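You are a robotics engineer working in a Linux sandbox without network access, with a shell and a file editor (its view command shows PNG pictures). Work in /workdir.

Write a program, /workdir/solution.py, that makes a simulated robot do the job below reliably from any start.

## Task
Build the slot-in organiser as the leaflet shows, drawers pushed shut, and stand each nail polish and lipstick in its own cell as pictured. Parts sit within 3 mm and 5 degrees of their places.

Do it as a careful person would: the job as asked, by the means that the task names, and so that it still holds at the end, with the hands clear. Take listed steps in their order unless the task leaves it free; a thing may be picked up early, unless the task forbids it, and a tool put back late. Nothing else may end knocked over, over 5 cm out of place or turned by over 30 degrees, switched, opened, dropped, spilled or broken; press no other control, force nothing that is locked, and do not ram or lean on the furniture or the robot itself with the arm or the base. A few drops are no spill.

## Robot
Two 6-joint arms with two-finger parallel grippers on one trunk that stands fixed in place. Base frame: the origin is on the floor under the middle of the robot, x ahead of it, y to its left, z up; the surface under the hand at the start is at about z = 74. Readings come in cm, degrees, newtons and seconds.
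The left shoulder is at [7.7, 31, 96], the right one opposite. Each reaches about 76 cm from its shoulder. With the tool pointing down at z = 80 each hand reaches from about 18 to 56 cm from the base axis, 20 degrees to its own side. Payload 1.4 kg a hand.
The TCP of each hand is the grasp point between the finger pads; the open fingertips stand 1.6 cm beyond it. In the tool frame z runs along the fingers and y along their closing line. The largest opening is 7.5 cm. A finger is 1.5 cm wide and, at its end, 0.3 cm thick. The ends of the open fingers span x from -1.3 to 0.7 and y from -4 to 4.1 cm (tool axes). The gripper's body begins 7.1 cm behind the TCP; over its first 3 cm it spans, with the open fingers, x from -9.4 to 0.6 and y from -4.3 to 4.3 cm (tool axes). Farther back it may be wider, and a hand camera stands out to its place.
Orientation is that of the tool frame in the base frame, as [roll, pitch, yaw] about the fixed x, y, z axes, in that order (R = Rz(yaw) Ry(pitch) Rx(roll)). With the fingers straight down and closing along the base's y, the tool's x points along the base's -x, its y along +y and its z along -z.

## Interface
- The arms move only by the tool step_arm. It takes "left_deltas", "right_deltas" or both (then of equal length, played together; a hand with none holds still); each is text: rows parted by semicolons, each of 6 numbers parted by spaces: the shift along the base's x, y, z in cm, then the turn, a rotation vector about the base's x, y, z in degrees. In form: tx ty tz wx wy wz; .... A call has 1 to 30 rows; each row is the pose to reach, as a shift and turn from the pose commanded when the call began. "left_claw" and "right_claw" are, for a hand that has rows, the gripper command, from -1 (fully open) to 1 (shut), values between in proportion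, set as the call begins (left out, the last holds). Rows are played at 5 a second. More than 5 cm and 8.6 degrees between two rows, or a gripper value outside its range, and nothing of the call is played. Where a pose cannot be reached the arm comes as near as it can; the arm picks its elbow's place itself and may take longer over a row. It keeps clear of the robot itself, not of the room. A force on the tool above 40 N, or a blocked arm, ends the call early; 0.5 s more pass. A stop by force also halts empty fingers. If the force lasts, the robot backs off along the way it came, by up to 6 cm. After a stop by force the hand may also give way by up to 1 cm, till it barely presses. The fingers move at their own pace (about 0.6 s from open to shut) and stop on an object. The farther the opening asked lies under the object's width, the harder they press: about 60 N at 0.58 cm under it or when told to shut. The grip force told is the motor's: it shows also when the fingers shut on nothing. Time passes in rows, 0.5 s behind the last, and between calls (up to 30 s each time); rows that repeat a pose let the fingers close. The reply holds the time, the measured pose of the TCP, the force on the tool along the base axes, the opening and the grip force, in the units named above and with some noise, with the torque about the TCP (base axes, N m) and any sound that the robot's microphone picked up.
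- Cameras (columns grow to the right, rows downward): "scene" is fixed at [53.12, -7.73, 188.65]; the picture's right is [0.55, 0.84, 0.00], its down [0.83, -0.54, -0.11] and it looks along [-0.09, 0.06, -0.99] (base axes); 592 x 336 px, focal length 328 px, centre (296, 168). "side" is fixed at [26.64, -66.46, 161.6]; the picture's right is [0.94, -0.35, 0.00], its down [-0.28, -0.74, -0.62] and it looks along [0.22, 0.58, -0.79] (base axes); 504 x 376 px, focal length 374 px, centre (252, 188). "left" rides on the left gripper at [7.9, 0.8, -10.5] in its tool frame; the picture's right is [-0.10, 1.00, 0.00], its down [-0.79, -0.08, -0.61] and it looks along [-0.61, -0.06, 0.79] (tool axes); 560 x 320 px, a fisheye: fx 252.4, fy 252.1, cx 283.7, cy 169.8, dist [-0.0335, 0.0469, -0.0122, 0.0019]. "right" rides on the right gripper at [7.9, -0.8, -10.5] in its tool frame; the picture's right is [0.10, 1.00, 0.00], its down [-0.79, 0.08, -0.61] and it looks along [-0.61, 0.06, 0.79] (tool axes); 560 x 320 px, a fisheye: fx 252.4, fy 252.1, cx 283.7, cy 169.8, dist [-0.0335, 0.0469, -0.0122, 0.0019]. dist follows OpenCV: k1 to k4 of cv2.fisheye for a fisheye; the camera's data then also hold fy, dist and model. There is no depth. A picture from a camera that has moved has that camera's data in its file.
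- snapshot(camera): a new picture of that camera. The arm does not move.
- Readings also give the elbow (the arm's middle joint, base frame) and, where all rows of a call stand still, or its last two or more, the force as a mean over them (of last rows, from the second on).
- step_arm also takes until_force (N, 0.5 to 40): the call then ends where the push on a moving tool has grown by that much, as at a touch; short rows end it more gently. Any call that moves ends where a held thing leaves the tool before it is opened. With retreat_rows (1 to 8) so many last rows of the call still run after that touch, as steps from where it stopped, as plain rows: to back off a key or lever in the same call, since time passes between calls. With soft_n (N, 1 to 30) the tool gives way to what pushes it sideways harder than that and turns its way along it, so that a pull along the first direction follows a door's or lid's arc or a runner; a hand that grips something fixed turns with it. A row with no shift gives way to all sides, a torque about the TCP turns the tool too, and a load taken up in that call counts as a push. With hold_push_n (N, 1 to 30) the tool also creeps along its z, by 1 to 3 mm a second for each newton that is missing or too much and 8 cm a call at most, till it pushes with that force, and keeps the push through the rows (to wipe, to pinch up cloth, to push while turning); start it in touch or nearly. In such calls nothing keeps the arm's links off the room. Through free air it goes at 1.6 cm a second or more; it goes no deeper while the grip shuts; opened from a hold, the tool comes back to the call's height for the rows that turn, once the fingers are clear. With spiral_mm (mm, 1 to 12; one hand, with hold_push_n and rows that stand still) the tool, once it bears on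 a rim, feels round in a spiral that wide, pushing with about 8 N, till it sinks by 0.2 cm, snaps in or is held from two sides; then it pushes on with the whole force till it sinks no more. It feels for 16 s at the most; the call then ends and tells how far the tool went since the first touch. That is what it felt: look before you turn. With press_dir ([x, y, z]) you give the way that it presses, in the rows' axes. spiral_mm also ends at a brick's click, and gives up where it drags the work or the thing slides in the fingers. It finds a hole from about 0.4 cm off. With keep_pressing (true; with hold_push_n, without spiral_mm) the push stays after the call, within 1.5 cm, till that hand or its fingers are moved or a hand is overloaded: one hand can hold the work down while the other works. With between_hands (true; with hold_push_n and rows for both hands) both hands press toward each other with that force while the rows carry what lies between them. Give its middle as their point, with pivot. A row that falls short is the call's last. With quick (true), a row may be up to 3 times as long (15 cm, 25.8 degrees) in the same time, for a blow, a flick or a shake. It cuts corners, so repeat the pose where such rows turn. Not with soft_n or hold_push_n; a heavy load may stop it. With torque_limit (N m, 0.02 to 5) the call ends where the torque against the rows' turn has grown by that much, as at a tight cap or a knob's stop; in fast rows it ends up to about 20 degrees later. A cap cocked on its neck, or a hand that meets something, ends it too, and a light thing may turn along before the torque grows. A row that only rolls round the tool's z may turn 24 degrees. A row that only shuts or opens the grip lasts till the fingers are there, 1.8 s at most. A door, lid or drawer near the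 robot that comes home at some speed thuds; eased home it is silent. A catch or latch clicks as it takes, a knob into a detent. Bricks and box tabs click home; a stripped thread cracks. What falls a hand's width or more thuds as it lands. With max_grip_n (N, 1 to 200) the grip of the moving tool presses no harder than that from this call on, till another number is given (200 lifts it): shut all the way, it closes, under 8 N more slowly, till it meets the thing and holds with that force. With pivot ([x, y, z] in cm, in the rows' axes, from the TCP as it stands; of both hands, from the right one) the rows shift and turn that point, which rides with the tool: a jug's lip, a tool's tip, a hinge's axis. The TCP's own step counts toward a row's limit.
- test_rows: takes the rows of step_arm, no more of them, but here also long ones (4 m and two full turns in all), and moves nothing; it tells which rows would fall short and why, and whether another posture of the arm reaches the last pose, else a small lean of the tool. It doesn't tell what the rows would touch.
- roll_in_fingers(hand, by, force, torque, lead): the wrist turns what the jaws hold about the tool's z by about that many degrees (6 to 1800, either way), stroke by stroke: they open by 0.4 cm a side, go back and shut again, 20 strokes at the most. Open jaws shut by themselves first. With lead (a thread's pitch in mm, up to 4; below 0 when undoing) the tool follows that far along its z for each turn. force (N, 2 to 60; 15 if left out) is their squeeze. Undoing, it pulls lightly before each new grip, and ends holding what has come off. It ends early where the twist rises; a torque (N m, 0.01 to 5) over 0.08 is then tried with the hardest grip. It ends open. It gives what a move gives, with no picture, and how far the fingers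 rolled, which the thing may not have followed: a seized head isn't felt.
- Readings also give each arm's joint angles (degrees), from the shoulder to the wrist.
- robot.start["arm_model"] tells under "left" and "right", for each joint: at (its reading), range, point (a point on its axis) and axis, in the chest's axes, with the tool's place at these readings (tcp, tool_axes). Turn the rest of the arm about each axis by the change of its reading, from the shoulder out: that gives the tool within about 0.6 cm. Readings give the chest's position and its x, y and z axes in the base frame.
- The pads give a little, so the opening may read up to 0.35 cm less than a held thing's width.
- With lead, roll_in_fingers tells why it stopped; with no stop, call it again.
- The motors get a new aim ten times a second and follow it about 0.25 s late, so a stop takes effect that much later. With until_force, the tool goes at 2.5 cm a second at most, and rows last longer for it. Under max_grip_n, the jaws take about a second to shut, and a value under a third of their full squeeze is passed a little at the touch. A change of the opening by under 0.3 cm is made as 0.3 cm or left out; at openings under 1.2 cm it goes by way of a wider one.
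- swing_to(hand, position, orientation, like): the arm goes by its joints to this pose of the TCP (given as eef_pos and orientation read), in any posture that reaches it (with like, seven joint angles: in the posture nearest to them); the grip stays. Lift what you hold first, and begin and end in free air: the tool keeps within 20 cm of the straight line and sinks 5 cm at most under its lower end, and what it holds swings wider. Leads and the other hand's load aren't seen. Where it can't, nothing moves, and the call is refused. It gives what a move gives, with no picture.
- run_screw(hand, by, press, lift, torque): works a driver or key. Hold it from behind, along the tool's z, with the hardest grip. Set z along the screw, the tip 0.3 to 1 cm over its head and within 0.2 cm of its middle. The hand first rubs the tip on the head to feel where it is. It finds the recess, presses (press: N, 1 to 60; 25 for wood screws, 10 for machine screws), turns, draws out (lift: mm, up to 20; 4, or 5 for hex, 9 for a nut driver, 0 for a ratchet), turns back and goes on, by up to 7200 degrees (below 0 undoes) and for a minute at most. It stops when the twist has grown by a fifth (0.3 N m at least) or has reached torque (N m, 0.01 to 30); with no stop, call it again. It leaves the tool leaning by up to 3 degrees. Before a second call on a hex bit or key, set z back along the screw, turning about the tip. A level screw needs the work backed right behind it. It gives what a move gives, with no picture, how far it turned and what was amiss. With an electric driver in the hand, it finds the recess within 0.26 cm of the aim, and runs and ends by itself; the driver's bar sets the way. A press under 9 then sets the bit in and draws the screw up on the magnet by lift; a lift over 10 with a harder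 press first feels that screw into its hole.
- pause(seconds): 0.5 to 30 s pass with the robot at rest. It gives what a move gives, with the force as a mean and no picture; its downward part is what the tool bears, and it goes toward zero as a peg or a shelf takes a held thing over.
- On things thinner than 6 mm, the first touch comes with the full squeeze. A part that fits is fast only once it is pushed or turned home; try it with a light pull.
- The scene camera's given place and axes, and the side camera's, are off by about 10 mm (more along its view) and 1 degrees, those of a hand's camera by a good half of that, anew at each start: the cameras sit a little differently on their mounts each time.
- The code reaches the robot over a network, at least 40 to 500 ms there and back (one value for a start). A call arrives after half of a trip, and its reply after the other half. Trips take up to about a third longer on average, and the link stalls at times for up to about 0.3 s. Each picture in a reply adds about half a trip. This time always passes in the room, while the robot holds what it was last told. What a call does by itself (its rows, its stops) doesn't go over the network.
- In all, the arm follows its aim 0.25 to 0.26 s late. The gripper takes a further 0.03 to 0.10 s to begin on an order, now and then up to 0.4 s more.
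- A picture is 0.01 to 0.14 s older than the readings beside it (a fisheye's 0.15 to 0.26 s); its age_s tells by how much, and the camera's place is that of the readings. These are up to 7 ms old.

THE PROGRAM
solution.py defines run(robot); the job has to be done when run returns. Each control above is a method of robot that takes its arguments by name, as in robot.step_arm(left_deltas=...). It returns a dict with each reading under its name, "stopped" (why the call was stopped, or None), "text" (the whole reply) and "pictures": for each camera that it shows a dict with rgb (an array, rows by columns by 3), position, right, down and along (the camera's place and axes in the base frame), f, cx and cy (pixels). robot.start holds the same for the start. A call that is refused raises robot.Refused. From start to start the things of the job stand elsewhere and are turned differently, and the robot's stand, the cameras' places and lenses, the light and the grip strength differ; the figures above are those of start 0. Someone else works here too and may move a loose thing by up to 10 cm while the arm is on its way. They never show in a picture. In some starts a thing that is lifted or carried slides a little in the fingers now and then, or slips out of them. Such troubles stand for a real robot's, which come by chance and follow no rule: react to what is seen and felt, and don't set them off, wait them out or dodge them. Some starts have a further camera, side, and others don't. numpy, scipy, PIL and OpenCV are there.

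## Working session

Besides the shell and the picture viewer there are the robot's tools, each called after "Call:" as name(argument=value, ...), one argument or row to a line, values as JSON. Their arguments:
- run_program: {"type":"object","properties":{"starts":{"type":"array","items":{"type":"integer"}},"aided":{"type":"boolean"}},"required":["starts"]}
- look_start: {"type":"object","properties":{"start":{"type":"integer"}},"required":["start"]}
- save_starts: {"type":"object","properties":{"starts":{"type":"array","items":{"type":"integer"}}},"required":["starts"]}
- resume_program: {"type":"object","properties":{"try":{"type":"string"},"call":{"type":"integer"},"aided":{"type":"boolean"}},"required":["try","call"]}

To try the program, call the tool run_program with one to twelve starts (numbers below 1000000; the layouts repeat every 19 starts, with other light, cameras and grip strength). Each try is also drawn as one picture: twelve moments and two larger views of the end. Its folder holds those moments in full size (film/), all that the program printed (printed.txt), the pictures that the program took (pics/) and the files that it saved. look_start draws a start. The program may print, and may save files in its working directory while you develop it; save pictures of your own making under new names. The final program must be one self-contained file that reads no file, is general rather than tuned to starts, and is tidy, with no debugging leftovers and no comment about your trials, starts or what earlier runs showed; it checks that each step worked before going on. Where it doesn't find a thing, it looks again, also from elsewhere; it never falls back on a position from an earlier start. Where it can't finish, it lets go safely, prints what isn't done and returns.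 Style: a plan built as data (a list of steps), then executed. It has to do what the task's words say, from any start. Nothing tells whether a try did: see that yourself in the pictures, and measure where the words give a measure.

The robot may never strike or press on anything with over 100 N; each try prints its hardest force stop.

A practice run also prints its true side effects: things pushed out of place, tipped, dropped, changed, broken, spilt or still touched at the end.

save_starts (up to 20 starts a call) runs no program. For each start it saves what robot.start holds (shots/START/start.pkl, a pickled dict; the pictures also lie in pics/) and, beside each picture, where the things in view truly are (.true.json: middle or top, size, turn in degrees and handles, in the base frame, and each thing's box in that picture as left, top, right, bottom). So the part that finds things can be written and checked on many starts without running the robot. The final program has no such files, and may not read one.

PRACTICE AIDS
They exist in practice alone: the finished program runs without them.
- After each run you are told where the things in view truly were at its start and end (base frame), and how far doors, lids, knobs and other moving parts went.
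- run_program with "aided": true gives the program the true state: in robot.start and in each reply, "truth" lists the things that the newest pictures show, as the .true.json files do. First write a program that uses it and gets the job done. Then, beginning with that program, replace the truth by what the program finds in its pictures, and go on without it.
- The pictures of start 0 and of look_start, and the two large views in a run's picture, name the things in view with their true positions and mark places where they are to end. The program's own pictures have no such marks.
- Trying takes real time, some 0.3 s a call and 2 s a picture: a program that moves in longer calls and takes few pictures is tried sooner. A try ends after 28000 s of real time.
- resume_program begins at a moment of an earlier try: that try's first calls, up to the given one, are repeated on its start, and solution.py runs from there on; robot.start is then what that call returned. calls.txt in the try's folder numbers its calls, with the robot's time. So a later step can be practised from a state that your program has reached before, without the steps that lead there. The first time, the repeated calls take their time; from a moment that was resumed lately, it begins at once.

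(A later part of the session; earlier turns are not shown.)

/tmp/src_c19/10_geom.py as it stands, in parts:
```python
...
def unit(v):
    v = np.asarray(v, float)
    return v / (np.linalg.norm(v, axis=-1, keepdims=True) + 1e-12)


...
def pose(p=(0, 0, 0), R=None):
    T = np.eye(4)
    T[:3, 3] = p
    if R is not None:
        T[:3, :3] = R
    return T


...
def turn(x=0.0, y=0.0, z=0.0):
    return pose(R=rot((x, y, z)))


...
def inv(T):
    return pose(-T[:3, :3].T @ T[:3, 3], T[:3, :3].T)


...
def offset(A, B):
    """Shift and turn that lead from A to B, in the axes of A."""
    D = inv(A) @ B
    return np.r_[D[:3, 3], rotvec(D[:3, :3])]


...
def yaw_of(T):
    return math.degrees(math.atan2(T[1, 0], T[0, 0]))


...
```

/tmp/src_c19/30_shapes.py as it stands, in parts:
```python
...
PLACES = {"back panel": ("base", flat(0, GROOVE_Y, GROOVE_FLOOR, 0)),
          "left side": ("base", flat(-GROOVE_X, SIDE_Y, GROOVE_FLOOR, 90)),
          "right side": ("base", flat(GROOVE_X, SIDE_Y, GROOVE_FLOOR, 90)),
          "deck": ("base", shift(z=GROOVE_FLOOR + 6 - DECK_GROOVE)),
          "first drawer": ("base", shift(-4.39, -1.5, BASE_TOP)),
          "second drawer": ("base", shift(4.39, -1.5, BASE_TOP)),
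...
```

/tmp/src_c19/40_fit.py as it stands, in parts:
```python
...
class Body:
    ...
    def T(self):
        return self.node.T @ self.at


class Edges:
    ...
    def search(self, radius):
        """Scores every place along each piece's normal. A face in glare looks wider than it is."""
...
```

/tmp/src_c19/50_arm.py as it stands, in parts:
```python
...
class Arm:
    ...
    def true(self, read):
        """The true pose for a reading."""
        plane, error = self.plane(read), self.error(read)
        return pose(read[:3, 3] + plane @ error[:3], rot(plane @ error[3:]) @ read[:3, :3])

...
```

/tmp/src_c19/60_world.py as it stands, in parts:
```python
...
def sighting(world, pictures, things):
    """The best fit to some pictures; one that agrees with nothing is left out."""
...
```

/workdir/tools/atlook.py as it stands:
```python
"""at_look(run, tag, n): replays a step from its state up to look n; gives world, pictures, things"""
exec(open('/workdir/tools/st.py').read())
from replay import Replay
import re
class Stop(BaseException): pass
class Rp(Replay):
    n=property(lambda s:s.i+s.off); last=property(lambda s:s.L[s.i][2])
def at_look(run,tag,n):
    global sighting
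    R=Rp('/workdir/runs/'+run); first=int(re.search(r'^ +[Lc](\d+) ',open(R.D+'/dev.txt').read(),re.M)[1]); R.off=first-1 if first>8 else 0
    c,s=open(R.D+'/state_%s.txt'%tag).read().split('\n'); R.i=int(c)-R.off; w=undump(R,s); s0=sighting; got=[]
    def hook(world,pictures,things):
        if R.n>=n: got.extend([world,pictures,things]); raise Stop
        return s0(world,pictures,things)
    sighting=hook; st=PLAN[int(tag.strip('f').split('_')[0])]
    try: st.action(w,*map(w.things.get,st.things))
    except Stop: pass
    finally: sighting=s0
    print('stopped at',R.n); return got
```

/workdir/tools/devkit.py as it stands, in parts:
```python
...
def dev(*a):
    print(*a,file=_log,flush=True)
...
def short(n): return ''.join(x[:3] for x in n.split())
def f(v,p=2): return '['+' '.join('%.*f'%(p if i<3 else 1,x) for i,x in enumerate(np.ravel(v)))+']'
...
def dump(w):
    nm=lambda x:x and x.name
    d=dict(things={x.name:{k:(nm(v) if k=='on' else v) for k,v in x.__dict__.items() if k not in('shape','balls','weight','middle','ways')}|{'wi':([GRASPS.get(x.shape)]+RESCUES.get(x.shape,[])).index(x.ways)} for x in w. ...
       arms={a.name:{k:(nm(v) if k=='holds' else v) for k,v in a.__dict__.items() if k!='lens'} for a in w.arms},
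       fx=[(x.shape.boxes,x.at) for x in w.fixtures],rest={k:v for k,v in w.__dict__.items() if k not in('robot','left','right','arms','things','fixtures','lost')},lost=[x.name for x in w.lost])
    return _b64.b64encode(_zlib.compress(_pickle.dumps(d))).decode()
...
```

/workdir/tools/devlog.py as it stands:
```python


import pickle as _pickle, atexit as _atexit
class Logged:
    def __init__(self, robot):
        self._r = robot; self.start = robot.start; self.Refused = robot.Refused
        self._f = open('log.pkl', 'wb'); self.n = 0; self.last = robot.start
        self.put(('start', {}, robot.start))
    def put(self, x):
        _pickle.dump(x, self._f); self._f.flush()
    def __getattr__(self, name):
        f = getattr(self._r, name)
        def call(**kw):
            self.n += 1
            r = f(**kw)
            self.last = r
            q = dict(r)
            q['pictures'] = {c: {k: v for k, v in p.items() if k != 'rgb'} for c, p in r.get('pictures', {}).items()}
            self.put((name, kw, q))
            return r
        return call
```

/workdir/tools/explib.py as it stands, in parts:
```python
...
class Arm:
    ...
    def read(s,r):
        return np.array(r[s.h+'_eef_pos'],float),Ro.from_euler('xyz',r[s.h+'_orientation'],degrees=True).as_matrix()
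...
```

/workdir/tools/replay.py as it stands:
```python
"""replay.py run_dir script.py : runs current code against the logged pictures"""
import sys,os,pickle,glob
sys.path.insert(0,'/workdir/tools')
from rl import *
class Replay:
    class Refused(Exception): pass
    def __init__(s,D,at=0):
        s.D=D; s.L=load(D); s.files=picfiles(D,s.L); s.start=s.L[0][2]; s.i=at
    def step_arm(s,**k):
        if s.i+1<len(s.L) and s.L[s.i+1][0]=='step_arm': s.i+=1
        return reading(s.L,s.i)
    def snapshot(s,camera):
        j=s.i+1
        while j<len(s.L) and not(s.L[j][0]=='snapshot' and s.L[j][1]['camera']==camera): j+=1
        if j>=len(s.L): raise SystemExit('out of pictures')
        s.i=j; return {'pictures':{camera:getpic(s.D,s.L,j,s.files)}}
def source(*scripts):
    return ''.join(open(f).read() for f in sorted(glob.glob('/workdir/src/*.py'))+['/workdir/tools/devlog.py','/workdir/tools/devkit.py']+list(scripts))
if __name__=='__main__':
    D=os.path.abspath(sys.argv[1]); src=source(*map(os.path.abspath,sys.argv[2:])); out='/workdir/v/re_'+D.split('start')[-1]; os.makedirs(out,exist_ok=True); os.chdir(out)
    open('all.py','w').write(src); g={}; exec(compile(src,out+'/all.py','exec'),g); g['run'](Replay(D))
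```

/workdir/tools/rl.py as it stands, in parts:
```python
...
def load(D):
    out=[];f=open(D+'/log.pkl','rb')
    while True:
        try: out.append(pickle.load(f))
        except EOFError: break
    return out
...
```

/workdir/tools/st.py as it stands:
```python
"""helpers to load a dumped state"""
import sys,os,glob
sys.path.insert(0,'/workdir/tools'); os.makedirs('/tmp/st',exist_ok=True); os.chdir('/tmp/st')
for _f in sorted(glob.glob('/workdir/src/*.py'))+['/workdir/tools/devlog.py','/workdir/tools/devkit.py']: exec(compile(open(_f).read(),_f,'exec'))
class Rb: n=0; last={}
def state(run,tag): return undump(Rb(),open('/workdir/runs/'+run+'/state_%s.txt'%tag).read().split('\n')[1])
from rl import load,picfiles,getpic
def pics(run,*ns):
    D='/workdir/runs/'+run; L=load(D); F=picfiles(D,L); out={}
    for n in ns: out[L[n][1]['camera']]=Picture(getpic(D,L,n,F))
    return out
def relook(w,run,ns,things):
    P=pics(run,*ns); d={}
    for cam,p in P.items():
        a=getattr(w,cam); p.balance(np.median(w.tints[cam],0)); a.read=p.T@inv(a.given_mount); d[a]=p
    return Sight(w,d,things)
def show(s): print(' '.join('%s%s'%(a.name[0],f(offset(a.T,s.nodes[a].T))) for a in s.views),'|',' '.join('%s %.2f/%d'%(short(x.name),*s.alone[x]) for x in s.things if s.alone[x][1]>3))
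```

```bash
cd /workdir && cat tools/rl.py | head -30; cat > tools/release.py <<'E'
"""release.py run... : how bottles shift as they are let go"""
import sys
runs=sys.argv[1:]
exec(open('/workdir/tools/st.py').read())
import re
rows=[]
for run in runs:
    D='/workdir/runs/'+run; L=load(D); lines=open(D+'/dev.txt').read().split('\n'); name=None
    for i,l in enumerate(lines):
        if l.startswith('##'): name=l
        if 'misfit' in l and ('polish' in name or 'lipstick' in name) and re.match(r' +c\d+ ',lines[i+1]) and '/0' in lines[i+1] and '/0' not in [x for x in lines[:i] if re.match(r' +c\d+ ',x)][-1][-4:]:
            nxt=[x for x in lines[i+1:i+8] if 'misfit' in x]
            if not nxt: continue
            g=lambda s: np.array(s.split('[')[1].split(']')[0].split(),float)
            m=re.match(r' +c(\d+) t\d+ (.)',lines[i+1]); c=int(m[1]); side={'l':'left','r':'right'}[m[2]]
            Ts=[pose(L[k][2][side+'_eef_pos'],Rotation.from_euler('xyz',L[k][2][side+'_orientation'],degrees=True).as_matrix()) for k in (max(j for j in range(c) if L[j][0]=='step_arm'),c)]
            lean=math.degrees(math.asin(Ts[0][2,0])); ex=-unit(Ts[0][:2,0]); ey=np.array([-ex[1],ex[0]]); mv=(Ts[1]-Ts[0])[:2,3]
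            rows.append((side[0],'pol' in name,lean,*g(l)[:2],*g(l)[3:5],*g(nxt[0])[:2],mv@ex,mv@ey))
for side in 'lr':
  for pol in (True,False):
    A=np.array([r[2:] for r in rows if r[0]==side and r[1]==pol])
    if not len(A): continue
    print(side,'polish' if pol else 'lipstick',len(A))
    for lo,hi in ((-50,-12),(-12,-3),(-3,3),(3,12),(12,50)):
        B=A[(A[:,0]>lo)&(A[:,0]<=hi)]
        if len(B): d=B[:,5:7]-B[:,1:3]; print('  lean',lo,hi,'n',len(B),'before',f(B[:,1:3].mean(0)),'sd',f(B[:,1:3].std(0)),'shift',f(d.mean(0)),'sd',f(d.std(0)),'hand',f(B[:,7:9].mean(0)),f(B[:,7:9].std(0)))
    d=A[:,5:7]-A[:,1:3]; print('  corr hand',[round(np.corrcoef(d[:,k],A[:,7+k])[0,1],2) for k in (0,1)],'corr tilt',round(np.corrcoef(d[:,0],A[:,4])[0,1],2),round(np.corrcoef(d[:,1],A[:,3])[0,1],2),'corr before',[round(np.corrcoef(d[:,k],A[:,1+k])[0,1],2) for k in (0,1)])
E
python3 tools/release.py $(cd runs; ls -d 046_* 049_* | grep -v "start89\|start110"); sed -n '/^def bottle_strokes/,/^$/p;/^def .*round/,/^$/p' src/80_strokes.py; grep -n "STROKES = " -A4 src/80_strokes.py
```

```text
import pickle,cv2,json,numpy as np
def load(D):
    out=[];f=open(D+'/log.pkl','rb')
    while True:
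        try: out.append(pickle.load(f))
        except EOFError: break
    return out
def picdata(D,n,cam):
    d=json.load(open(f'{D}/pics/{n:03d}_{cam}.json')); d['rgb']=cv2.imread(f'{D}/pics/{n:03d}_{cam}.png')[:,:,::-1]
    return d
def plot(series,out,W=1500,h=170):
    ims=[]
    cols=[(200,0,0),(0,0,220),(0,150,0),(0,140,200),(150,0,150)]
    for name,ys in series:
        im=np.full((h,W,3),255,np.uint8); lo=min(np.nanmin(y) for y in ys); hi=max(np.nanmax(y) for y in ys)+1e-9
        if lo<0<hi: cv2.line(im,(0,int(h-8-(0-lo)/(hi-lo)*(h-16))),(W,int(h-8-(0-lo)/(hi-lo)*(h-16))),(200,200,200))
        for y,c in zip(ys,cols):
            pts=np.c_[np.linspace(60,W-10,len(y)),h-8-(np.array(y)-lo)/(hi-lo)*(h-16)].astype(np.int32)
            cv2.polylines(im,[pts],False,c,1,cv2.LINE_AA)
            for p in pts: cv2.circle(im,tuple(int(x) for x in p),2,c,-1)
        cv2.putText(im,'%.2f'%hi,(2,14),0,.45,(0,0,0));cv2.putText(im,'%.2f'%lo,(2,h-4),0,.45,(0,0,0));cv2.putText(im,name,(2,h//2),0,.5,(0,0,0)); im[-1]=0
        ims.append(im)
    cv2.imwrite(out,np.vstack(ims))
import glob,os
def picfiles(D,L=None):
    L=L or load(D)
    fs=sorted((f for f in glob.glob(D+'/pics/*.png') if not os.path.basename(f).startswith('000_')),key=lambda f:int(os.path.basename(f).split('_')[0]))
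    ns=[n for n,(name,kw,r) in enumerate(L) if name=='snapshot']
    return dict(zip(ns,fs[len(fs)-len(ns):] if len(fs)>=len(ns) else fs))
def getpic(D,L,n,files=None):
l polish 6
  lean -50 -12 n 4 before [-0.02 0.10] sd [0.07 0.04] shift [0.07 0.05] sd [0.03 0.02] hand [0.00 0.01] [0.02 0.03]
  lean -12 -3 n 2 before [-0.01 -0.03] sd [0.03 0.08] shift [0.05 0.09] sd [0.01 0.01] hand [-0.06 0.02] [0.02 0.02]
  corr hand [np.float64(0.62), np.float64(0.52)] corr tilt 0.95 -0.24 corr before [np.float64(-0.39), np.float64(-0.49)]
l lipstick 81
  lean -50 -12 n 46 before [0.02 -0.00] sd [0.07 0.08] shift [-0.03 0.00] sd [0.16 0.07] hand [-0.05 0.00] [0.07 0.06]
  lean -12 -3 n 12 before [0.01 0.02] sd [0.07 0.07] shift [-0.09 -0.06] sd [0.18 0.08] hand [-0.00 -0.01] [0.07 0.06]
  lean -3 3 n 3 before [-0.05 0.02] sd [0.07 0.06] shift [0.00 0.03] sd [0.04 0.02] hand [-0.00 0.01] [0.01 0.01]
  lean 3 12 n 15 before [0.00 0.02] sd [0.11 0.05] shift [0.02 0.02] sd [0.12 0.05] hand [-0.00 -0.03] [0.06 0.08]
  lean 12 50 n 5 before [-0.05 0.07] sd [0.15 0.08] shift [0.12 0.04] sd [0.17 0.05] hand [0.01 -0.04] [0.04 0.04]
  corr hand [np.float64(0.25), np.float64(-0.0)] corr tilt 0.49 -0.08 corr before [np.float64(-0.21), np.float64(-0.09)]
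r polish 87
  lean -50 -12 n 57 before [-0.00 0.00] sd [0.07 0.07] shift [0.10 -0.02] sd [0.09 0.06] hand [-0.02 -0.00] [0.05 0.04]
  lean -12 -3 n 10 before [-0.02 0.01] sd [0.07 0.06] shift [0.07 0.01] sd [0.04 0.05] hand [-0.00 0.00] [0.04 0.03]
  lean -3 3 n 2 before [0.01 -0.02] sd [0.01 0.07] shift [-0.02 0.01] sd [0.01 0.00] hand [-0.01 -0.07] [0.02 0.01]
  lean 3 12 n 18 before [-0.02 0.01] sd [0.06 0.05] shift [-0.03 0.02] sd [0.02 0.02] hand [0.00 -0.03] [0.04 0.05]
  corr hand [np.float64(-0.13), np.float64(-0.12)] corr tilt 0.32 -0.06 corr before [np.float64(0.04), np.float64(-0.12)]
r lipstick 19
  lean -50 -12 n 7 before [0.01 -0.00] sd [0.07 0.06] shift [-0.02 0.06] sd [0.10 0.04] hand [-0.02 -0.01] [0.04 0.06]
  lean -12 -3 n 8 before [-0.01 -0.03] sd [0.06 0.06] shift [-0.04 0.01] sd [0.05 0.07] hand [-0.03 -0.02] [0.03 0.03]
  lean -3 3 n 4 before [-0.03 -0.01] sd [0.03 0.05] shift [0.04 -0.00] sd [0.05 0.01] hand [-0.00 -0.02] [0.05 0.02]
  corr hand [np.float64(0.31), np.float64(0.13)] corr tilt 0.49 -0.68 corr before [np.float64(-0.02), np.float64(-0.2)]
def bottle_strokes(end, face):
    """The bottle is pressed only once it is down: a push in free air would swing the soft wrist aside."""
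    return [Stroke(shift(z=3.8)), Stroke(shift(z=0.6), rows=7), Stroke(shift(z=-0.05), rows=6),
            Stroke(np.eye(4), (0, 0, -1.2), rows=3)]

107:STROKES = {BACK: back_panel_strokes, SIDE: side_panel_strokes, DECK: deck_strokes, LONG: long_divider_strokes,
108-           SHORT: short_divider_strokes, DRAWER: drawer_strokes,
109-           **{SHAPES[name]: bottle_strokes for name in POLISHES + LIPSTICKS}}
110-
111-
```

```bash
cd /workdir && cat > /tmp/rp.py <<'E'
import sys,io,contextlib
runs=sys.argv[1:]
exec(open('/workdir/tools/atlook.py').read())
import pickle,copy
out=[]
for run in runs:
    txt=open('/workdir/runs/'+run+'/dev.txt').read()
    for k in range(18,26):
        m=re.search(r'## %d fit_in (.*) 0\n(.*?)(?=\n##|\Z)'%k,txt,re.S)
        if not m: continue
        lines=m[2].split('\n'); ms=[i for i,l in enumerate(lines) if 'misfit' in l]
        if len(ms)<2 or not re.match(r' +c\d+',lines[ms[0]+1]): continue
        n=int([re.match(r' +L(\d+)',l)[1] for l in lines[:ms[0]] if re.match(r' +L(\d+)',l)][-1])
        g=lambda s: np.array(s.split('[')[1].split(']')[0].split(),float)
        try:
            with contextlib.redirect_stdout(io.StringIO()): w,P,things=at_look(run,str(k),n)
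        except BaseException as e: print('skip',run,k,repr(e)[:50]); continue
        th=w[m[1]]
        if not th.held or len(P)<2: continue
        res=[]
        for sp in ([0.3,0.05,0.02,0.5,1.0,1.0],[0.3,0.05,0.02,0.5,4.0,1.0],[0.3,0.08,0.05,1.2,4.0,1.0]):
            th.spread=np.array(sp); s=sighting(w,P,things)
            seat=s.nodes[w['deck']].T@PLACES[th.name][1]; T=s.nodes[th].T
            seat=seat@turn(z=yaw_of(inv(seat)@T)-g(lines[ms[0]])[5])
            res.append(offset(seat,T))
        out.append((th.name,g(lines[ms[0]]),g(lines[ms[1]]),res))
        print(run[-3:],short(th.name),'log',f(out[-1][1][[0,1,4]]),'after',f(out[-1][2][:2]),*[f(r[[0,1,3,4]]) for r in res],flush=True)
pickle.dump(out,open('/tmp/rp_%s.pkl'%runs[0],'wb'))
E
(timeout 560 python3 /tmp/rp.py 049_start101 049_start102 049_start103 049_start104 049_start105 > /tmp/rp1.txt 2>&1 &); timeout 560 python3 /tmp/rp.py 049_start106 049_start107 049_start108 049_start109 049_start112 > /tmp/rp2.txt 2>&1; sleep 5; head -18 /tmp/rp1.txt | cut -c1-170; wc -l /tmp/rp?.txt
```

```text
0 /tmp/rp1.txt
0 /tmp/rp2.txt
0 total
```

```bash
cd /workdir && grep -A32 "^## 19 fit_in" runs/049_start101/dev.txt | cut -c1-120 | tail -22; cat /tmp/rp_049_start101.pkl | wc -c; cat tools/log.sh
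```

```text
    c565 t1163 r n19 at[43.8 2.8 98.0] off[0.10 -0.05 -0.54 -0.4 0.4 -0.3] F[0 -0 -1] w1.37/55
    c566 t1168 l n17 at[33.3 14.1 103.7] off[-0.04 -0.01 -0.24 0.2 0.4 -0.0] F[-1 0 -1] w2.63/0
    c567 t1169 l n2 at[33.3 14.0 103.8] off[-0.05 -0.06 -0.19 -0.1 0.4 -0.3] F[0 -0 1] w7.47/0
  L569 0.3s r[-0.01 -0.04 -0.12 0.6 0.6 0.4] l[0.08 0.08 0.03 -0.4 -0.5 0.2] | yelpol 0.94/98 dec 0.90/268 middiv 0.93/5
    c570 t1174 r n15 at[43.6 2.9 92.8] off[-0.02 0.00 -0.18 -0.2 0.1 0.1] F[-1 -1 -1] w1.37/55
  L572 0.3s r[0.00 0.11 -0.07 0.2 0.0 -0.1] l[-0.04 0.03 0.00 0.1 0.0 -0.0] | yelpol 0.94/94 dec 0.93/309 londiv 0.91/78
    c573 t1177 r n8 at[43.7 2.8 89.7] off[-0.03 -0.04 -0.10 -0.1 0.4 0.0] F[1 1 0] w1.37/55
   stroke spot [0.05 -0.08 0.50] want [0.00 0.00 0.60] rot [-0.4 -0.1 0.0] want [0.0 0.0 0.0]
    c574 t1179 r n7 at[43.8 2.8 89.3] off[0.03 -0.02 0.13 0.0 0.2 -0.0] F[1 1 0] w1.37/55
   stroke spot [0.02 -0.00 0.08] want [0.00 0.00 -0.05] rot [-0.2 0.0 -0.0] want [0.0 0.0 0.0]
    c575 t1181 r n4 at[43.7 2.8 89.1] off[-0.03 -0.03 -0.05 -0.1 0.5 0.0] F[-1 -1 0] w1.37/55
   stroke spot [0.03 -0.10 -0.05] want [0.00 0.00 0.00] rot [-0.5 -0.0 -0.0] want [0.0 0.0 0.0]
    c576 t1182 r n3 at[43.8 2.8 89.2] off[0.03 0.03 0.03 -0.2 0.2 0.0] F[-0 1 1] w1.37/56
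  L578 0.4s r[-0.01 0.01 0.01 0.0 0.0 -0.0] l[-0.01 0.00 0.01 0.0 0.0 0.0] | yelpol 0.93/62 dec 0.90/355 londiv 0.95/91 
   misfit 0.22 [-0.04 0.02 0.02 0.4 0.6 0.1]
    c579 t1184 r n2 at[43.8 2.8 89.1] off[0.02 0.02 -0.05 -0.2 0.2 0.0] F[-0 0 0] w2.66/0
    c580 t1187 r n9 at[43.1 1.8 92.7] off[-0.06 0.01 -0.21 -0.1 0.1 -0.2] F[-1 0 -0] w2.66/0
  L582 0.3s r[-0.01 0.08 0.01 0.1 -0.0 -0.0] l[-0.04 0.00 0.03 0.0 0.0 -0.0] | yelpol 0.95/86 dec 0.91/329 londiv 0.92/8
   misfit 0.30 [0.07 0.01 -0.01 0.0 -0.0 0.1]
== 20 call 582 cpu 80
## 20 fit_in blue polish 0
  SEIZE right ways 0 cost 2.2 [0.0 0.0 5.8] tool tilt 10
5
#!/bin/bash
# log.sh run step [all] : the dev log of one step, without plain moves unless asked
d=/workdir/runs/$1
awk -v s="$2" '/^## /{on=($2==s)} on' $d/dev.txt | if [ -n "$3" ]; then cat; else grep -v 'judged' | grep -v '^    c[0-9]* .*/[0-9]*$'; fi | sed 's/ | \(\([a-z]* [0-9.]*\/[0-9]* *\)\{1,3\}\)\([a-z]* [0-9.]*\/[0-9]* *\)*/ | \1/' | cut -c1-200
```

```bash
cd /workdir && sed -i 's/fit_in (\.\*) 0/fit_in ([a-z ]*) 0/' /tmp/rp.py; (timeout 540 python3 /tmp/rp.py 049_start101 049_start102 049_start103 049_start104 049_start105 > /tmp/rp1.txt 2>&1 &); timeout 540 python3 /tmp/rp.py 049_start106 049_start107 049_start108 049_start109 049_start112 > /tmp/rp2.txt 2>&1; sleep 15; head -12 /tmp/rp1.txt | cut -c1-170; wc -l /tmp/rp?.txt
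```

```text
101 teapol log [0.10 -0.08 0.80] after [0.25 -0.09] [0.10 -0.08 -0.33 0.8] [-0.02 -0.08 -0.35 2.1] [0.00 -0.08 -0.36 2.0]
101 yelpol log [-0.04 0.02 0.60] after [0.07 0.01] [-0.04 0.02 0.39 0.6] [-0.17 0.04 0.51 2.1] [0.02 -0.01 -0.04 -0.1]
101 blupol log [-0.06 -0.00 -0.50] after [-0.09 -0.01] [-0.06 -0.00 0.19 -0.5] [-0.06 -0.00 0.19 -0.5] [-0.06 -0.00 0.20 -0.5]
101 grepol log [-0.05 -0.03 -0.30] after [-0.06 -0.02] [-0.05 -0.03 -0.41 -0.3] [-0.05 -0.03 -0.41 -0.3] [-0.05 -0.04 -0.52 -0.3]
101 redlip log [0.09 -0.00 0.10] after [-0.06 -0.02] [0.08 -0.00 0.27 0.1] [0.14 0.00 0.27 -2.6] [0.15 0.02 0.54 -2.4]
101 pinlip log [-0.05 -0.06 0.00] after [-0.05 -0.05] [-0.05 -0.06 -0.14 0.0] [-0.64 -0.04 -0.04 6.1] [-0.62 -0.05 -0.16 6.0]
101 oralip log [-0.05 0.06 0.20] after [-0.11 0.09] [-0.05 0.06 0.07 0.2] [-0.55 0.06 0.11 5.7] [-0.52 0.06 0.01 5.7]
102 teapol log [0.06 0.12 0.90] after [0.23 0.02] [0.06 0.12 0.09 0.9] [0.01 0.11 0.05 1.4] [0.01 0.12 0.16 1.3]
102 yelpol log [0.12 0.09 0.20] after [0.29 0.17] [0.12 0.09 0.08 0.2] [0.04 0.10 0.09 1.2] [0.05 0.11 0.26 1.0]
102 blupol log [0.05 0.08 -0.20] after [0.16 0.01] [0.05 0.08 0.42 -0.2] [0.09 0.08 0.41 -0.7] [0.08 0.12 0.78 -0.5]
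102 grepol log [0.12 0.03 0.10] after [0.24 -0.00] [0.12 0.03 0.27 0.1] [0.19 0.04 0.33 -0.7] [0.10 0.05 0.58 0.4]
102 redlip log [0.10 -0.02 -1.00] after [0.14 0.03] [0.10 -0.02 0.11 -1.0] [0.13 -0.02 0.10 -1.2] [0.13 0.14 0.93 -1.2]
  36 /tmp/rp1.txt
  37 /tmp/rp2.txt
  73 total
```

```bash
cd /workdir && cat > /tmp/rp3.py <<'E'
import pickle,numpy as np
D=pickle.load(open('/tmp/rp_049_start101.pkl','rb'))+pickle.load(open('/tmp/rp_049_start106.pkl','rb'))
for kind in ('polish','lipstick'):
    R=[d for d in D if kind in d[0]]; after=np.array([d[2][:2] for d in R])
    for k in range(3):
        E=np.array([d[3][k] for d in R]); s=''
        for h in (0,3,5,7,9,12):
            e=after-(E[:,:2]+h*np.radians(E[:,[4,3]])*(1,-1)); s+=' h%d m%.2f,%.2f rms%.3f,%.3f'%(h,*e.mean(0),*np.sqrt((e**2).mean(0)))
        print(kind,len(R),k,s)
E
python3 /tmp/rp3.py; grep lip /tmp/rp?.txt | cut -c14-170 | head -40
```

```text
polish 39 0  h0 m0.07,-0.01 rms0.123,0.050 h3 m0.05,-0.01 rms0.113,0.051 h5 m0.04,-0.01 rms0.111,0.054 h7 m0.03,-0.01 rms0.114,0.058 h9 m0.01,-0.01 rms0.122,0.063 h12 m-0.01,-0.01 rms0.140,0.072
polish 39 1  h0 m0.12,-0.01 rms0.188,0.048 h3 m0.07,-0.01 rms0.131,0.049 h5 m0.04,-0.01 rms0.111,0.053 h7 m0.01,-0.01 rms0.115,0.057 h9 m-0.03,-0.01 rms0.142,0.063 h12 m-0.07,-0.01 rms0.203,0.074
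polish 39 2  h0 m0.12,-0.01 rms0.194,0.055 h3 m0.07,-0.01 rms0.132,0.051 h5 m0.03,-0.01 rms0.108,0.052 h7 m-0.00,-0.01 rms0.110,0.055 h9 m-0.04,-0.01 rms0.138,0.061 h12 m-0.09,-0.01 rms0.202,0.073
lipstick 34 0  h0 m-0.04,0.00 rms0.134,0.064 h3 m-0.04,0.01 rms0.130,0.061 h5 m-0.04,0.01 rms0.128,0.061 h7 m-0.04,0.01 rms0.129,0.063 h9 m-0.04,0.01 rms0.131,0.065 h12 m-0.03,0.02 rms0.136,0.071
lipstick 34 1  h0 m0.05,0.00 rms0.252,0.061 h3 m0.00,0.01 rms0.140,0.060 h5 m-0.03,0.01 rms0.132,0.062 h7 m-0.06,0.01 rms0.191,0.064 h9 m-0.09,0.01 rms0.278,0.068 h12 m-0.14,0.02 rms0.423,0.076
lipstick 34 2  h0 m0.06,-0.00 rms0.243,0.075 h3 m0.01,0.00 rms0.122,0.065 h5 m-0.03,0.01 rms0.115,0.062 h7 m-0.06,0.01 rms0.184,0.063 h9 m-0.10,0.01 rms0.277,0.066 h12 m-0.15,0.02 rms0.428,0.077
101 redlip log [0.09 -0.00 0.10] after [-0.06 -0.02] [0.08 -0.00 0.27 0.1] [0.14 0.00 0.27 -2.6] [0.15 0.02 0.54 -2.4]
101 pinlip log [-0.05 -0.06 0.00] after [-0.05 -0.05] [-0.05 -0.06 -0.14 0.0] [-0.64 -0.04 -0.04 6.1] [-0.62 -0.05 -0.16 6.0]
101 oralip log [-0.05 0.06 0.20] after [-0.11 0.09] [-0.05 0.06 0.07 0.2] [-0.55 0.06 0.11 5.7] [-0.52 0.06 0.01 5.7]
102 redlip log [0.10 -0.02 -1.00] after [0.14 0.03] [0.10 -0.02 0.11 -1.0] [0.13 -0.02 0.10 -1.2] [0.13 0.14 0.93 -1.2]
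102 pinlip log [0.03 -0.08 -0.50] after [0.11 -0.12] [0.04 -0.08 0.08 -0.5] [0.20 -0.07 0.09 -2.6] [0.07 -0.10 -0.00 -0.6]
102 purlip log [0.13 -0.18 -0.60] after [-0.10 -0.09] [0.12 -0.18 -0.37 -0.5] [0.21 -0.18 -0.34 -1.1] [0.19 -0.18 -0.42 -0.9]
102 oralip log [-0.02 0.10 -0.10] after [-0.06 0.03] [-0.02 0.10 0.76 -0.1] [0.01 0.10 0.79 -0.4] [0.09 0.14 1.14 -0.8]
103 redlip log [-0.09 0.14 -0.30] after [-0.35 0.03] [-0.09 0.14 -0.05 -0.3] [-0.06 0.14 -0.05 -0.6] [-0.61 0.18 0.12 5.3]
103 pinlip log [0.01 0.06 -0.20] after [0.12 0.20] [0.02 0.06 -0.28 -0.2] [0.11 0.06 -0.30 -1.0] [0.09 0.03 -0.52 -0.8]
103 purlip log [-0.06 0.14 0.30] after [-0.15 0.10] [-0.16 0.12 -0.18 0.0] [-0.09 0.12 -0.21 -0.6] [0.02 0.08 -0.48 -1.3]
103 oralip log [0.00 0.06 -0.10] after [-0.02 0.09] [0.00 0.06 0.33 -0.1] [-0.44 0.08 0.48 5.2] [-0.45 0.09 0.65 5.3]
104 redlip log [-0.10 0.07 -0.40] after [-0.32 -0.06] [-0.10 0.07 -0.02 -0.4] [-0.72 0.03 -0.30 6.0] [-0.79 -0.01 -0.42 6.6]
104 pinlip log [-0.01 -0.09 0.00] after [0.00 -0.07] [-0.01 -0.09 -0.23 0.0] [-0.01 -0.09 -0.23 -0.0] [-0.01 -0.09 -0.25 -0.0]
105 redlip log [-0.11 0.11 0.20] after [-0.05 0.12] [-0.11 0.11 0.11 0.2] [-0.12 0.11 0.10 0.3] [-0.13 0.12 0.22 0.4]
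105 pinlip log [-0.04 0.09 0.10] after [-0.09 0.15] [-0.04 0.09 0.13 0.1] [-0.05 0.10 0.13 0.1] [-0.05 0.10 0.18 0.1]
105 purlip log [0.01 0.06 0.20] after [-0.01 0.10] [0.01 0.06 -0.08 0.2] [0.01 0.06 -0.08 0.2] [0.01 0.07 -0.04 0.2]
105 oralip log [0.04 0.01 -0.40] after [-0.05 0.07] [0.04 0.01 0.04 -0.4] [0.16 -0.01 0.08 -1.5] [0.18 -0.02 0.02 -1.6]
106 redlip log [-0.11 0.02 0.80] after [-0.09 0.07] [-0.11 0.02 -0.13 0.8] [-0.20 0.02 -0.14 1.8] [-0.19 0.01 -0.25 1.6]
106 pinlip log [-0.07 0.01 0.20] after [-0.10 0.02] [-0.07 0.01 0.43 0.2] [-0.10 0.01 0.44 0.4] [-0.11 0.01 0.42 0.5]
106 purlip log [-0.02 -0.05 0.30] after [0.08 -0.06] [-0.02 -0.05 0.30 0.3] [-0.07 -0.05 0.32 0.6] [-0.07 -0.06 0.24 0.7]
106 oralip log [-0.01 -0.07 -0.10] after [0.08 -0.08] [-0.01 -0.06 0.34 -0.1] [-0.01 -0.07 0.30 -0.1] [0.01 -0.06 0.37 -0.2]
107 redlip log [0.12 -0.00 0.00] after [-0.05 -0.07] [0.12 -0.00 0.15 0.0] [-0.25 0.00 0.14 4.6] [-0.27 -0.00 0.08 4.8]
107 pinlip log [-0.15 0.02 0.30] after [-0.12 0.04] [-0.15 0.02 0.11 0.3] [-0.15 0.02 0.11 0.3] [-0.15 0.03 0.18 0.3]
107 purlip log [-0.06 -0.04 0.00] after [0.19 -0.01] [-0.06 -0.04 0.05 0.0] [0.41 -0.03 -0.01 -5.2] [0.41 -0.06 -0.33 -5.3]
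107 oralip log [0.02 -0.10 1.10] after [-0.05 -0.04] [0.02 -0.10 0.09 1.1] [-0.14 -0.08 0.17 2.4] [-0.14 -0.08 0.27 2.4]
108 redlip log [-0.02 0.06 -0.30] after [-0.00 -0.00] [-0.02 0.06 -0.19 -0.3] [-0.02 0.06 -0.19 -0.2] [-0.04 0.07 0.01 -0.2]
108 purlip log [0.03 -0.07 0.10] after [-0.03 -0.16] [0.03 -0.07 0.34 0.1] [-0.49 -0.09 0.13 6.0] [-0.45 -0.09 0.07 5.8]
108 oralip log [0.09 -0.01 0.00] after [-0.04 0.04] [0.08 -0.00 -0.37 0.1] [0.09 -0.00 -0.36 -0.0] [0.11 -0.02 -0.64 -0.1]
109 redlip log [-0.06 -0.02 0.20] after [-0.24 -0.13] [-0.05 -0.02 0.03 0.2] [-0.43 -0.00 -0.03 4.8] [-0.01 -0.01 0.12 -0.2]
109 pinlip log [-0.08 -0.05 0.50] after [0.19 -0.07] [-0.08 -0.05 -0.08 0.5] [-0.21 -0.04 -0.06 1.5] [-0.19 -0.03 0.11 1.5]
109 purlip log [0.15 0.13 -0.20] after [-0.06 0.15] [0.27 0.22 0.34 -0.5] [0.35 0.21 0.31 -1.2] [0.12 0.31 0.79 -1.8]
109 oralip log [0.05 -0.00 -0.20] after [-0.09 0.10] [0.05 -0.00 -0.03 -0.2] [0.10 -0.01 -0.02 -0.5] [0.09 -0.02 -0.29 -0.8]
112 redlip log [0.10 -0.08 -0.30] after [0.04 0.00] [0.10 -0.08 -0.22 -0.3] [-0.39 -0.05 0.02 5.1] [-0.38 -0.04 0.18 5.2]
112 oralip log [0.10 -0.10 -0.70] after [-0.05 -0.05] [0.10 -0.10 0.57 -0.7] [0.12 -0.10 0.55 -0.9] [0.13 -0.10 0.53 -1.0]
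```

```bash
cd /workdir && grep -n "def overlay\|def draw\|imwrite" tools/devlog.py tools/devkit.py | head; awk '/^## 23 fit_in/{on=1} /^## 24/{on=0} on' runs/049_start101/dev.txt | grep -B3 -m1 misfit | cut -c1-150; awk '/^## 22 fit_in/{on=1} /^## 23/{on=0} on' runs/049_start104/dev.txt | grep -B1 -m1 misfit | cut -c1-150
```

```text
tools/devkit.py:7:def overlay(fit,view,sc=2):
tools/devkit.py:21:        cv2.imwrite('L%04d%s.jpg'%(n,'w'*(self.wider>1)),np.vstack([overlay(self.last,v) for v in self.views.values()]),[1,85])
tools/devkit.py:100:def draw_out(w,x): dev('  DRAW_OUT'); return _draw0(w,x)
   stroke spot [0.06 -0.05 -0.09] want [0.00 0.00 0.00] rot [-0.1 -0.0 -0.2] want [0.0 0.0 0.0]
    c687 t1397 l n3 at[39.5 1.9 88.1] off[-0.05 -0.11 0.01 -0.0 -0.0 -0.1] F[1 -0 2] w2.11/55
  L689 0.4s l[-0.04 0.04 -0.03 0.1 -0.0 -0.0] r[0.00 0.01 -0.02 0.0 0.0 0.1] | pinlip 0.66/57 dec 0.93/397 londiv 0.90/68 middiv 0.95/29 blupol 0.93/4
   misfit 0.35 [-0.05 -0.06 0.04 -0.1 0.0 -0.2]
  L715 0.4s l[-0.03 0.04 0.00 0.0 -0.0 -0.0] r[0.00 -0.01 -0.01 -0.0 0.0 0.0] | redlip 0.67/59 dec 0.90/434 middiv 0.91/53 londiv 0.96/74 blupol 0.91/
   misfit 0.54 [-0.10 0.07 0.01 -0.0 -0.4 0.2]
```

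```bash
cd /workdir && python3 - <<'E'
import cv2,numpy as np
ims=[]
for p in ('runs/049_start101/L0689.jpg','runs/049_start104/L0715.jpg'):
    im=cv2.imread(p); ims.append(np.vstack([im[120:560,330:800],im[640+100:640+540,330:800]]))
cv2.imwrite('v/a.png',cv2.resize(np.hstack(ims),None,fx=1.25,fy=1.25))
E
```

```text
(no output)
```

View /workdir/v/a.png

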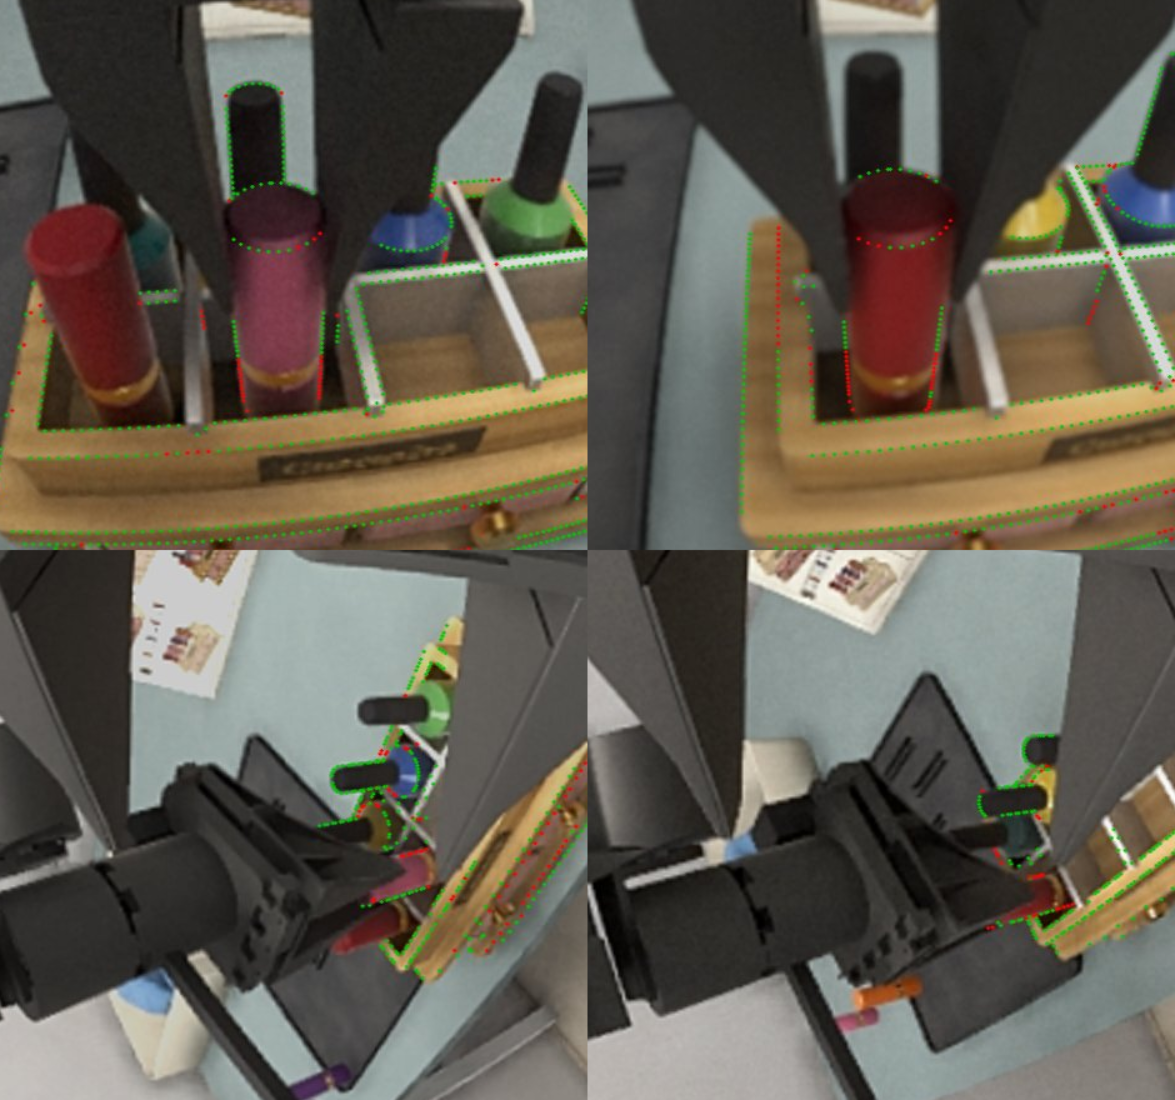

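```bash
cd /workdir && sed -n '/^class Round/,/^class /p' src/30_shapes.py | head -62; grep -n "Round(" src/30_shapes.py
```

```text
class Round:
    """A stack of upright cylinders, each given as (radius, z from, z to, whether it has the part's colour), on a
    foot of its own radius."""

    def __init__(self, material, foot, *drums):
        self.material, self.foot, self.drums = material, foot, drums
        self.boxes = np.array([slab(2 * r, 2 * r, z0, z1) for r, z0, z1, _ in drums])
        self.hull = np.array([self.boxes[:, 0].min(0), self.boxes[:, 1].max(0)])
        radius, z0, z1, _ = drums[0]
        self.skin = np.array([(radius * math.cos(a), radius * math.sin(a), z)
                              for a in np.arange(12) * math.pi / 6 for z in (z0, z1)])

    def outline(self, eye):
        """As for a solid: the two flanks of each cylinder, the rim of its top and the near rim of the foot.
        The near rim of a black cap does not show."""
        pieces, bearing, far = [], math.atan2(eye[1], eye[0]), math.hypot(eye[0], eye[1])
        for radius, z0, z1, coloured in self.drums:
            seen = math.acos(min(1.0, radius / max(far, 1e-6)))
            for angle in (bearing - seen, bearing + seen) if seen else ():
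                out = np.array([math.cos(angle), math.sin(angle), 0])
                pieces += [np.r_[radius * out + z * UP, UP, out, -out, not coloured]
                           for z in np.arange(z0 + 0.15, z1 - 0.1, 0.2)]
            for angle in np.arange(0, 2 * math.pi, 0.2 / radius):
                out = np.array([math.cos(angle), math.sin(angle), 0])
                near = bool(abs(wrap((angle - bearing) / RAD)) * RAD < seen)
                top, foot = (radius * out + z1 * UP, out + UP), (self.foot * out + 0.05 * UP, out - UP)
                for point, way in [top] * (coloured or not near) + [foot] * (coloured and near):
                    pieces.append(np.r_[point, np.cross(UP, out), way, -out, not coloured])
        pieces = np.array(pieces).reshape(-1, 13)
        return (*np.split(pieces[:, :12], 4, axis=1), np.where(pieces[:, 12], CAP, OUTER))

    def hides(self, eye, points):
        """As for a solid; the rounded foot hides nothing."""
        way, hidden = points - eye, np.zeros(len(points), bool)
        a, b = (way[:, :2] ** 2).sum(1) + 1e-12, way[:, :2] @ eye[:2]
        rise = np.where(np.abs(way[:, 2]) < 1e-9, 1e-9, way[:, 2])
        for radius, z0, z1, _ in self.drums:
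            z0 = max(z0, 1.0)
            root = np.sqrt(np.maximum(b * b - a * (eye[:2] @ eye[:2] - radius**2), 0))
            low, high = (z0 - eye[2]) / rise, (z1 - eye[2]) / rise
            enter = np.maximum((-b - root) / a, np.minimum(low, high))
            leave = np.minimum((-b + root) / a, np.maximum(low, high))
            hidden |= (enter < leave) & (enter < 1) & (leave > 0)
        return hidden


BASE_TOP, GROOVE_FLOOR, GROOVE_X, GROOVE_Y, SIDE_Y, SLOT = 1.6, 0.8, 8.9, 3.7, 0.1, 0.65
DECK_FLOOR, DECK_TOP, CELL_X, NOTCH = 1.0, 3.4, 4.4, 0.46


def grooves(z0, z1):
    return [slab(20.26, SLOT, z0, z1, y=GROOVE_Y)] + [slab(SLOT, 9.86, z0, z1, s * GROOVE_X, SIDE_Y) for s in (-1, 1)]


BASE = Solid("wood", [slab(21.4, 11.6, 0, BASE_TOP)], grooves(GROOVE_FLOOR, BASE_TOP), 0.5,
             plain=[box(-0.2, 0.2, -4.6, 3.2, BASE_TOP, 2.0)])
DECK = Solid("wood", [slab(21.4, 11.6, 0, DECK_FLOOR), slab(18.8, 9.4, DECK_FLOOR, DECK_TOP)],
             [slab(17.2, 7.8, DECK_FLOOR, DECK_TOP), slab(17.8, NOTCH, DECK_FLOOR, DECK_TOP)]
             + [slab(NOTCH, 8.4, DECK_FLOOR, DECK_TOP, i * CELL_X) for i in (-1, 0, 1)], 0.5)
BUILT = Solid("wood", [slab(21.4, 11.6, 0, BASE_TOP), slab(21.4, 11.6, 6.2, 7.2), slab(18.8, 9.4, 7.2, 9.6)],
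              [slab(17.2, 7.8, 7.2, 9.6)], 0.5)
BACK = Solid("white", [slab(20.2, 0.6, 0, 6)], [slab(SLOT, 0.6, 3, 6, s * GROOVE_X) for s in (-1, 1)])
197:          **{name: Round(name.split()[0], *POLISH) for name in POLISHES},
198:          **{name: Round(name.split()[0], *LIPSTICK) for name in LIPSTICKS}}
```

```bash
cd /workdir && grep -n "^POLISH\|^LIPSTICK" src/30_shapes.py; python3 - <<'E'
import json,glob
d=json.load(open(sorted(glob.glob('shots/0/pics/*scene.true.json'))[0]))
for t in (d if isinstance(d,list) else d.get('things',d)):
    s=json.dumps(t)
    if 'teal' in s or 'red lip' in s or 'deck' in s: print(s[:330])
E
cat > /tmp/rs.py <<'E'
import sys,io,contextlib
runs=sys.argv[1:]
exec(open('/workdir/tools/atlook.py').read())
import pickle
out=[]
for run in runs:
    txt=open('/workdir/runs/'+run+'/dev.txt').read()
    for k in range(18,26):
        m=re.search(r'## %d fit_in ([a-z ]*) 0\n(.*?)(?=\n##|\Z)'%k,txt,re.S)
        if not m: continue
        lines=m[2].split('\n'); ms=[i for i,l in enumerate(lines) if 'misfit' in l]
        if len(ms)<2 or not re.match(r' +c\d+',lines[ms[0]+1]): continue
        for j in (0,1):
            n=int([re.match(r' +L(\d+)',l)[1] for l in lines[:ms[j]] if re.match(r' +L(\d+)',l)][-1])
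            try:
                with contextlib.redirect_stdout(io.StringIO()): w,P,things=at_look(run,str(k),n)
            except BaseException as e: print('skip',run,k,repr(e)[:50]); continue
            w.robot=None; out.append((run,m[1],j,dump(w),{a.name:p.__dict__ for a,p in P.items()},[t.name for t in things],[a.read for a in w.arms]))
pickle.dump(out,open('/tmp/rs_%s.pkl'%runs[0],'wb')); print(len(out))
E
grep -n "def dump" -A22 tools/devkit.py tools/devlog.py | cut -c1-220 | head -40
```

```text
173:POLISH, LIPSTICK = [1.35, (1.5, 0, 3.43, True), (0.73, 4.5, 7.95, False)], [1.02, (1.09, 0, 7.4, True)]
192:POLISHES = [colour + " polish" for colour in ("teal", "yellow", "blue", "green")]
193:LIPSTICKS = [colour + " lipstick" for colour in ("red", "pink", "purple", "orange")]
{"name": "top deck", "centre": [60.5, -36.5, 76.2], "size": [21.4, 11.6, 3.4], "yaw": -90.0, "tilt": 0, "foot_top_z": [74.5, 77.9], "box": [203, 236, 274, 300]}
{"name": "teal nail polish", "centre": [33.6, -36.9, 78.0], "size": [3.1, 3.0, 8.0], "yaw": 130.0, "tilt": 0, "foot_top_z": [74.0, 82.0], "box": [188, 197, 202, 206]}
{"name": "red lipstick", "centre": [55.0, 12.0, 77.7], "size": [2.2, 2.2, 7.4], "yaw": 39.0, "tilt": 0, "foot_top_z": [74.0, 81.4], "box": [344, 172, 354, 181]}
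tools/devkit.py:59:def dump(w):
tools/devkit.py-60-    nm=lambda x:x and x.name
tools/devkit.py-61-    d=dict(things={x.name:{k:(nm(v) if k=='on' else v) for k,v in x.__dict__.items() if k not in('shape','balls','weight','middle','ways')}|{'wi':([GRASPS.get(x.shape)]+RESCUES.get(x.shape,[])).index(x
tools/devkit.py-62-       arms={a.name:{k:(nm(v) if k=='holds' else v) for k,v in a.__dict__.items() if k!='lens'} for a in w.arms},
tools/devkit.py-63-       fx=[(x.shape.boxes,x.at) for x in w.fixtures],rest={k:v for k,v in w.__dict__.items() if k not in('robot','left','right','arms','things','fixtures','lost')},lost=[x.name for x in w.lost])
tools/devkit.py-64-    return _b64.b64encode(_zlib.compress(_pickle.dumps(d))).decode()
tools/devkit.py-65-WALL=66.
tools/devkit.py-66-def undump(robot,s):
tools/devkit.py-67-    d=_pickle.loads(_zlib.decompress(_b64.b64decode(s))); w=World.__new__(World); w.robot=robot; w.__dict__.update(d['rest'])
tools/devkit.py-68-    w.things={n:Thing(n,sh) for n,sh in SHAPES.items()}; w.left,w.right=w.arms=[Arm.__new__(Arm),Arm.__new__(Arm)]
tools/devkit.py-69-    by={**w.things,'left':w.left,'right':w.right,None:None}
tools/devkit.py-70-    for n,v in d['things'].items():
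tools/devkit.py-71-        x=w.things[n]; x.__dict__.update(v,on=by[v['on']]); x.ways=([GRASPS.get(x.shape)]+RESCUES.get(x.shape,[]))[v.get('wi',0)]
tools/devkit.py-72-    for n,v in d['arms'].items(): by[n].__dict__.update(v,holds=by[v['holds']]); by[n].__dict__.setdefault('wall',WALL if n=='left' else WALL-160)
tools/devkit.py-73-    for a in w.arms:
tools/devkit.py-74-        if 'error' in a.__dict__: a.looks,a.errors,a.adrift=a.seen_at[None],a.__dict__.pop('error')[None],False
tools/devkit.py-75-    w.lost=[w.things[n] for n in d.get('lost',[])]
tools/devkit.py-76-    w.fixtures=[]
tools/devkit.py-77-    for h,T in d['fx']: w.fixtures.append(Thing('fixture',Solid('white',list(np.reshape(h,(-1,2,3))),spacing=9))); w.fixtures[-1].put(None,T,np.zeros(6))
tools/devkit.py-78-    return w
tools/devkit.py-79-def mark(w,tag):
tools/devkit.py-80-    open('state_%s.txt'%tag,'w').write('%d\n%s'%(w.robot.n,dump(w))); dev('== %s call %d cpu %.0f'%(tag,w.robot.n,_time.process_time()))
tools/devkit.py-81-
```

```bash
cd /workdir && (timeout 570 python3 /tmp/rs.py 049_start101 049_start102 049_start103 049_start104 049_start111 > /tmp/rs1.txt 2>&1 &); timeout 570 python3 /tmp/rs.py 049_start106 049_start107 049_start108 049_start109 049_start112 > /tmp/rs2.txt 2>&1; sleep 8; cat /tmp/rs?.txt
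```

```text
skip 049_start111 25 ValueError('not enough values to unpack (expected 
71
74
```

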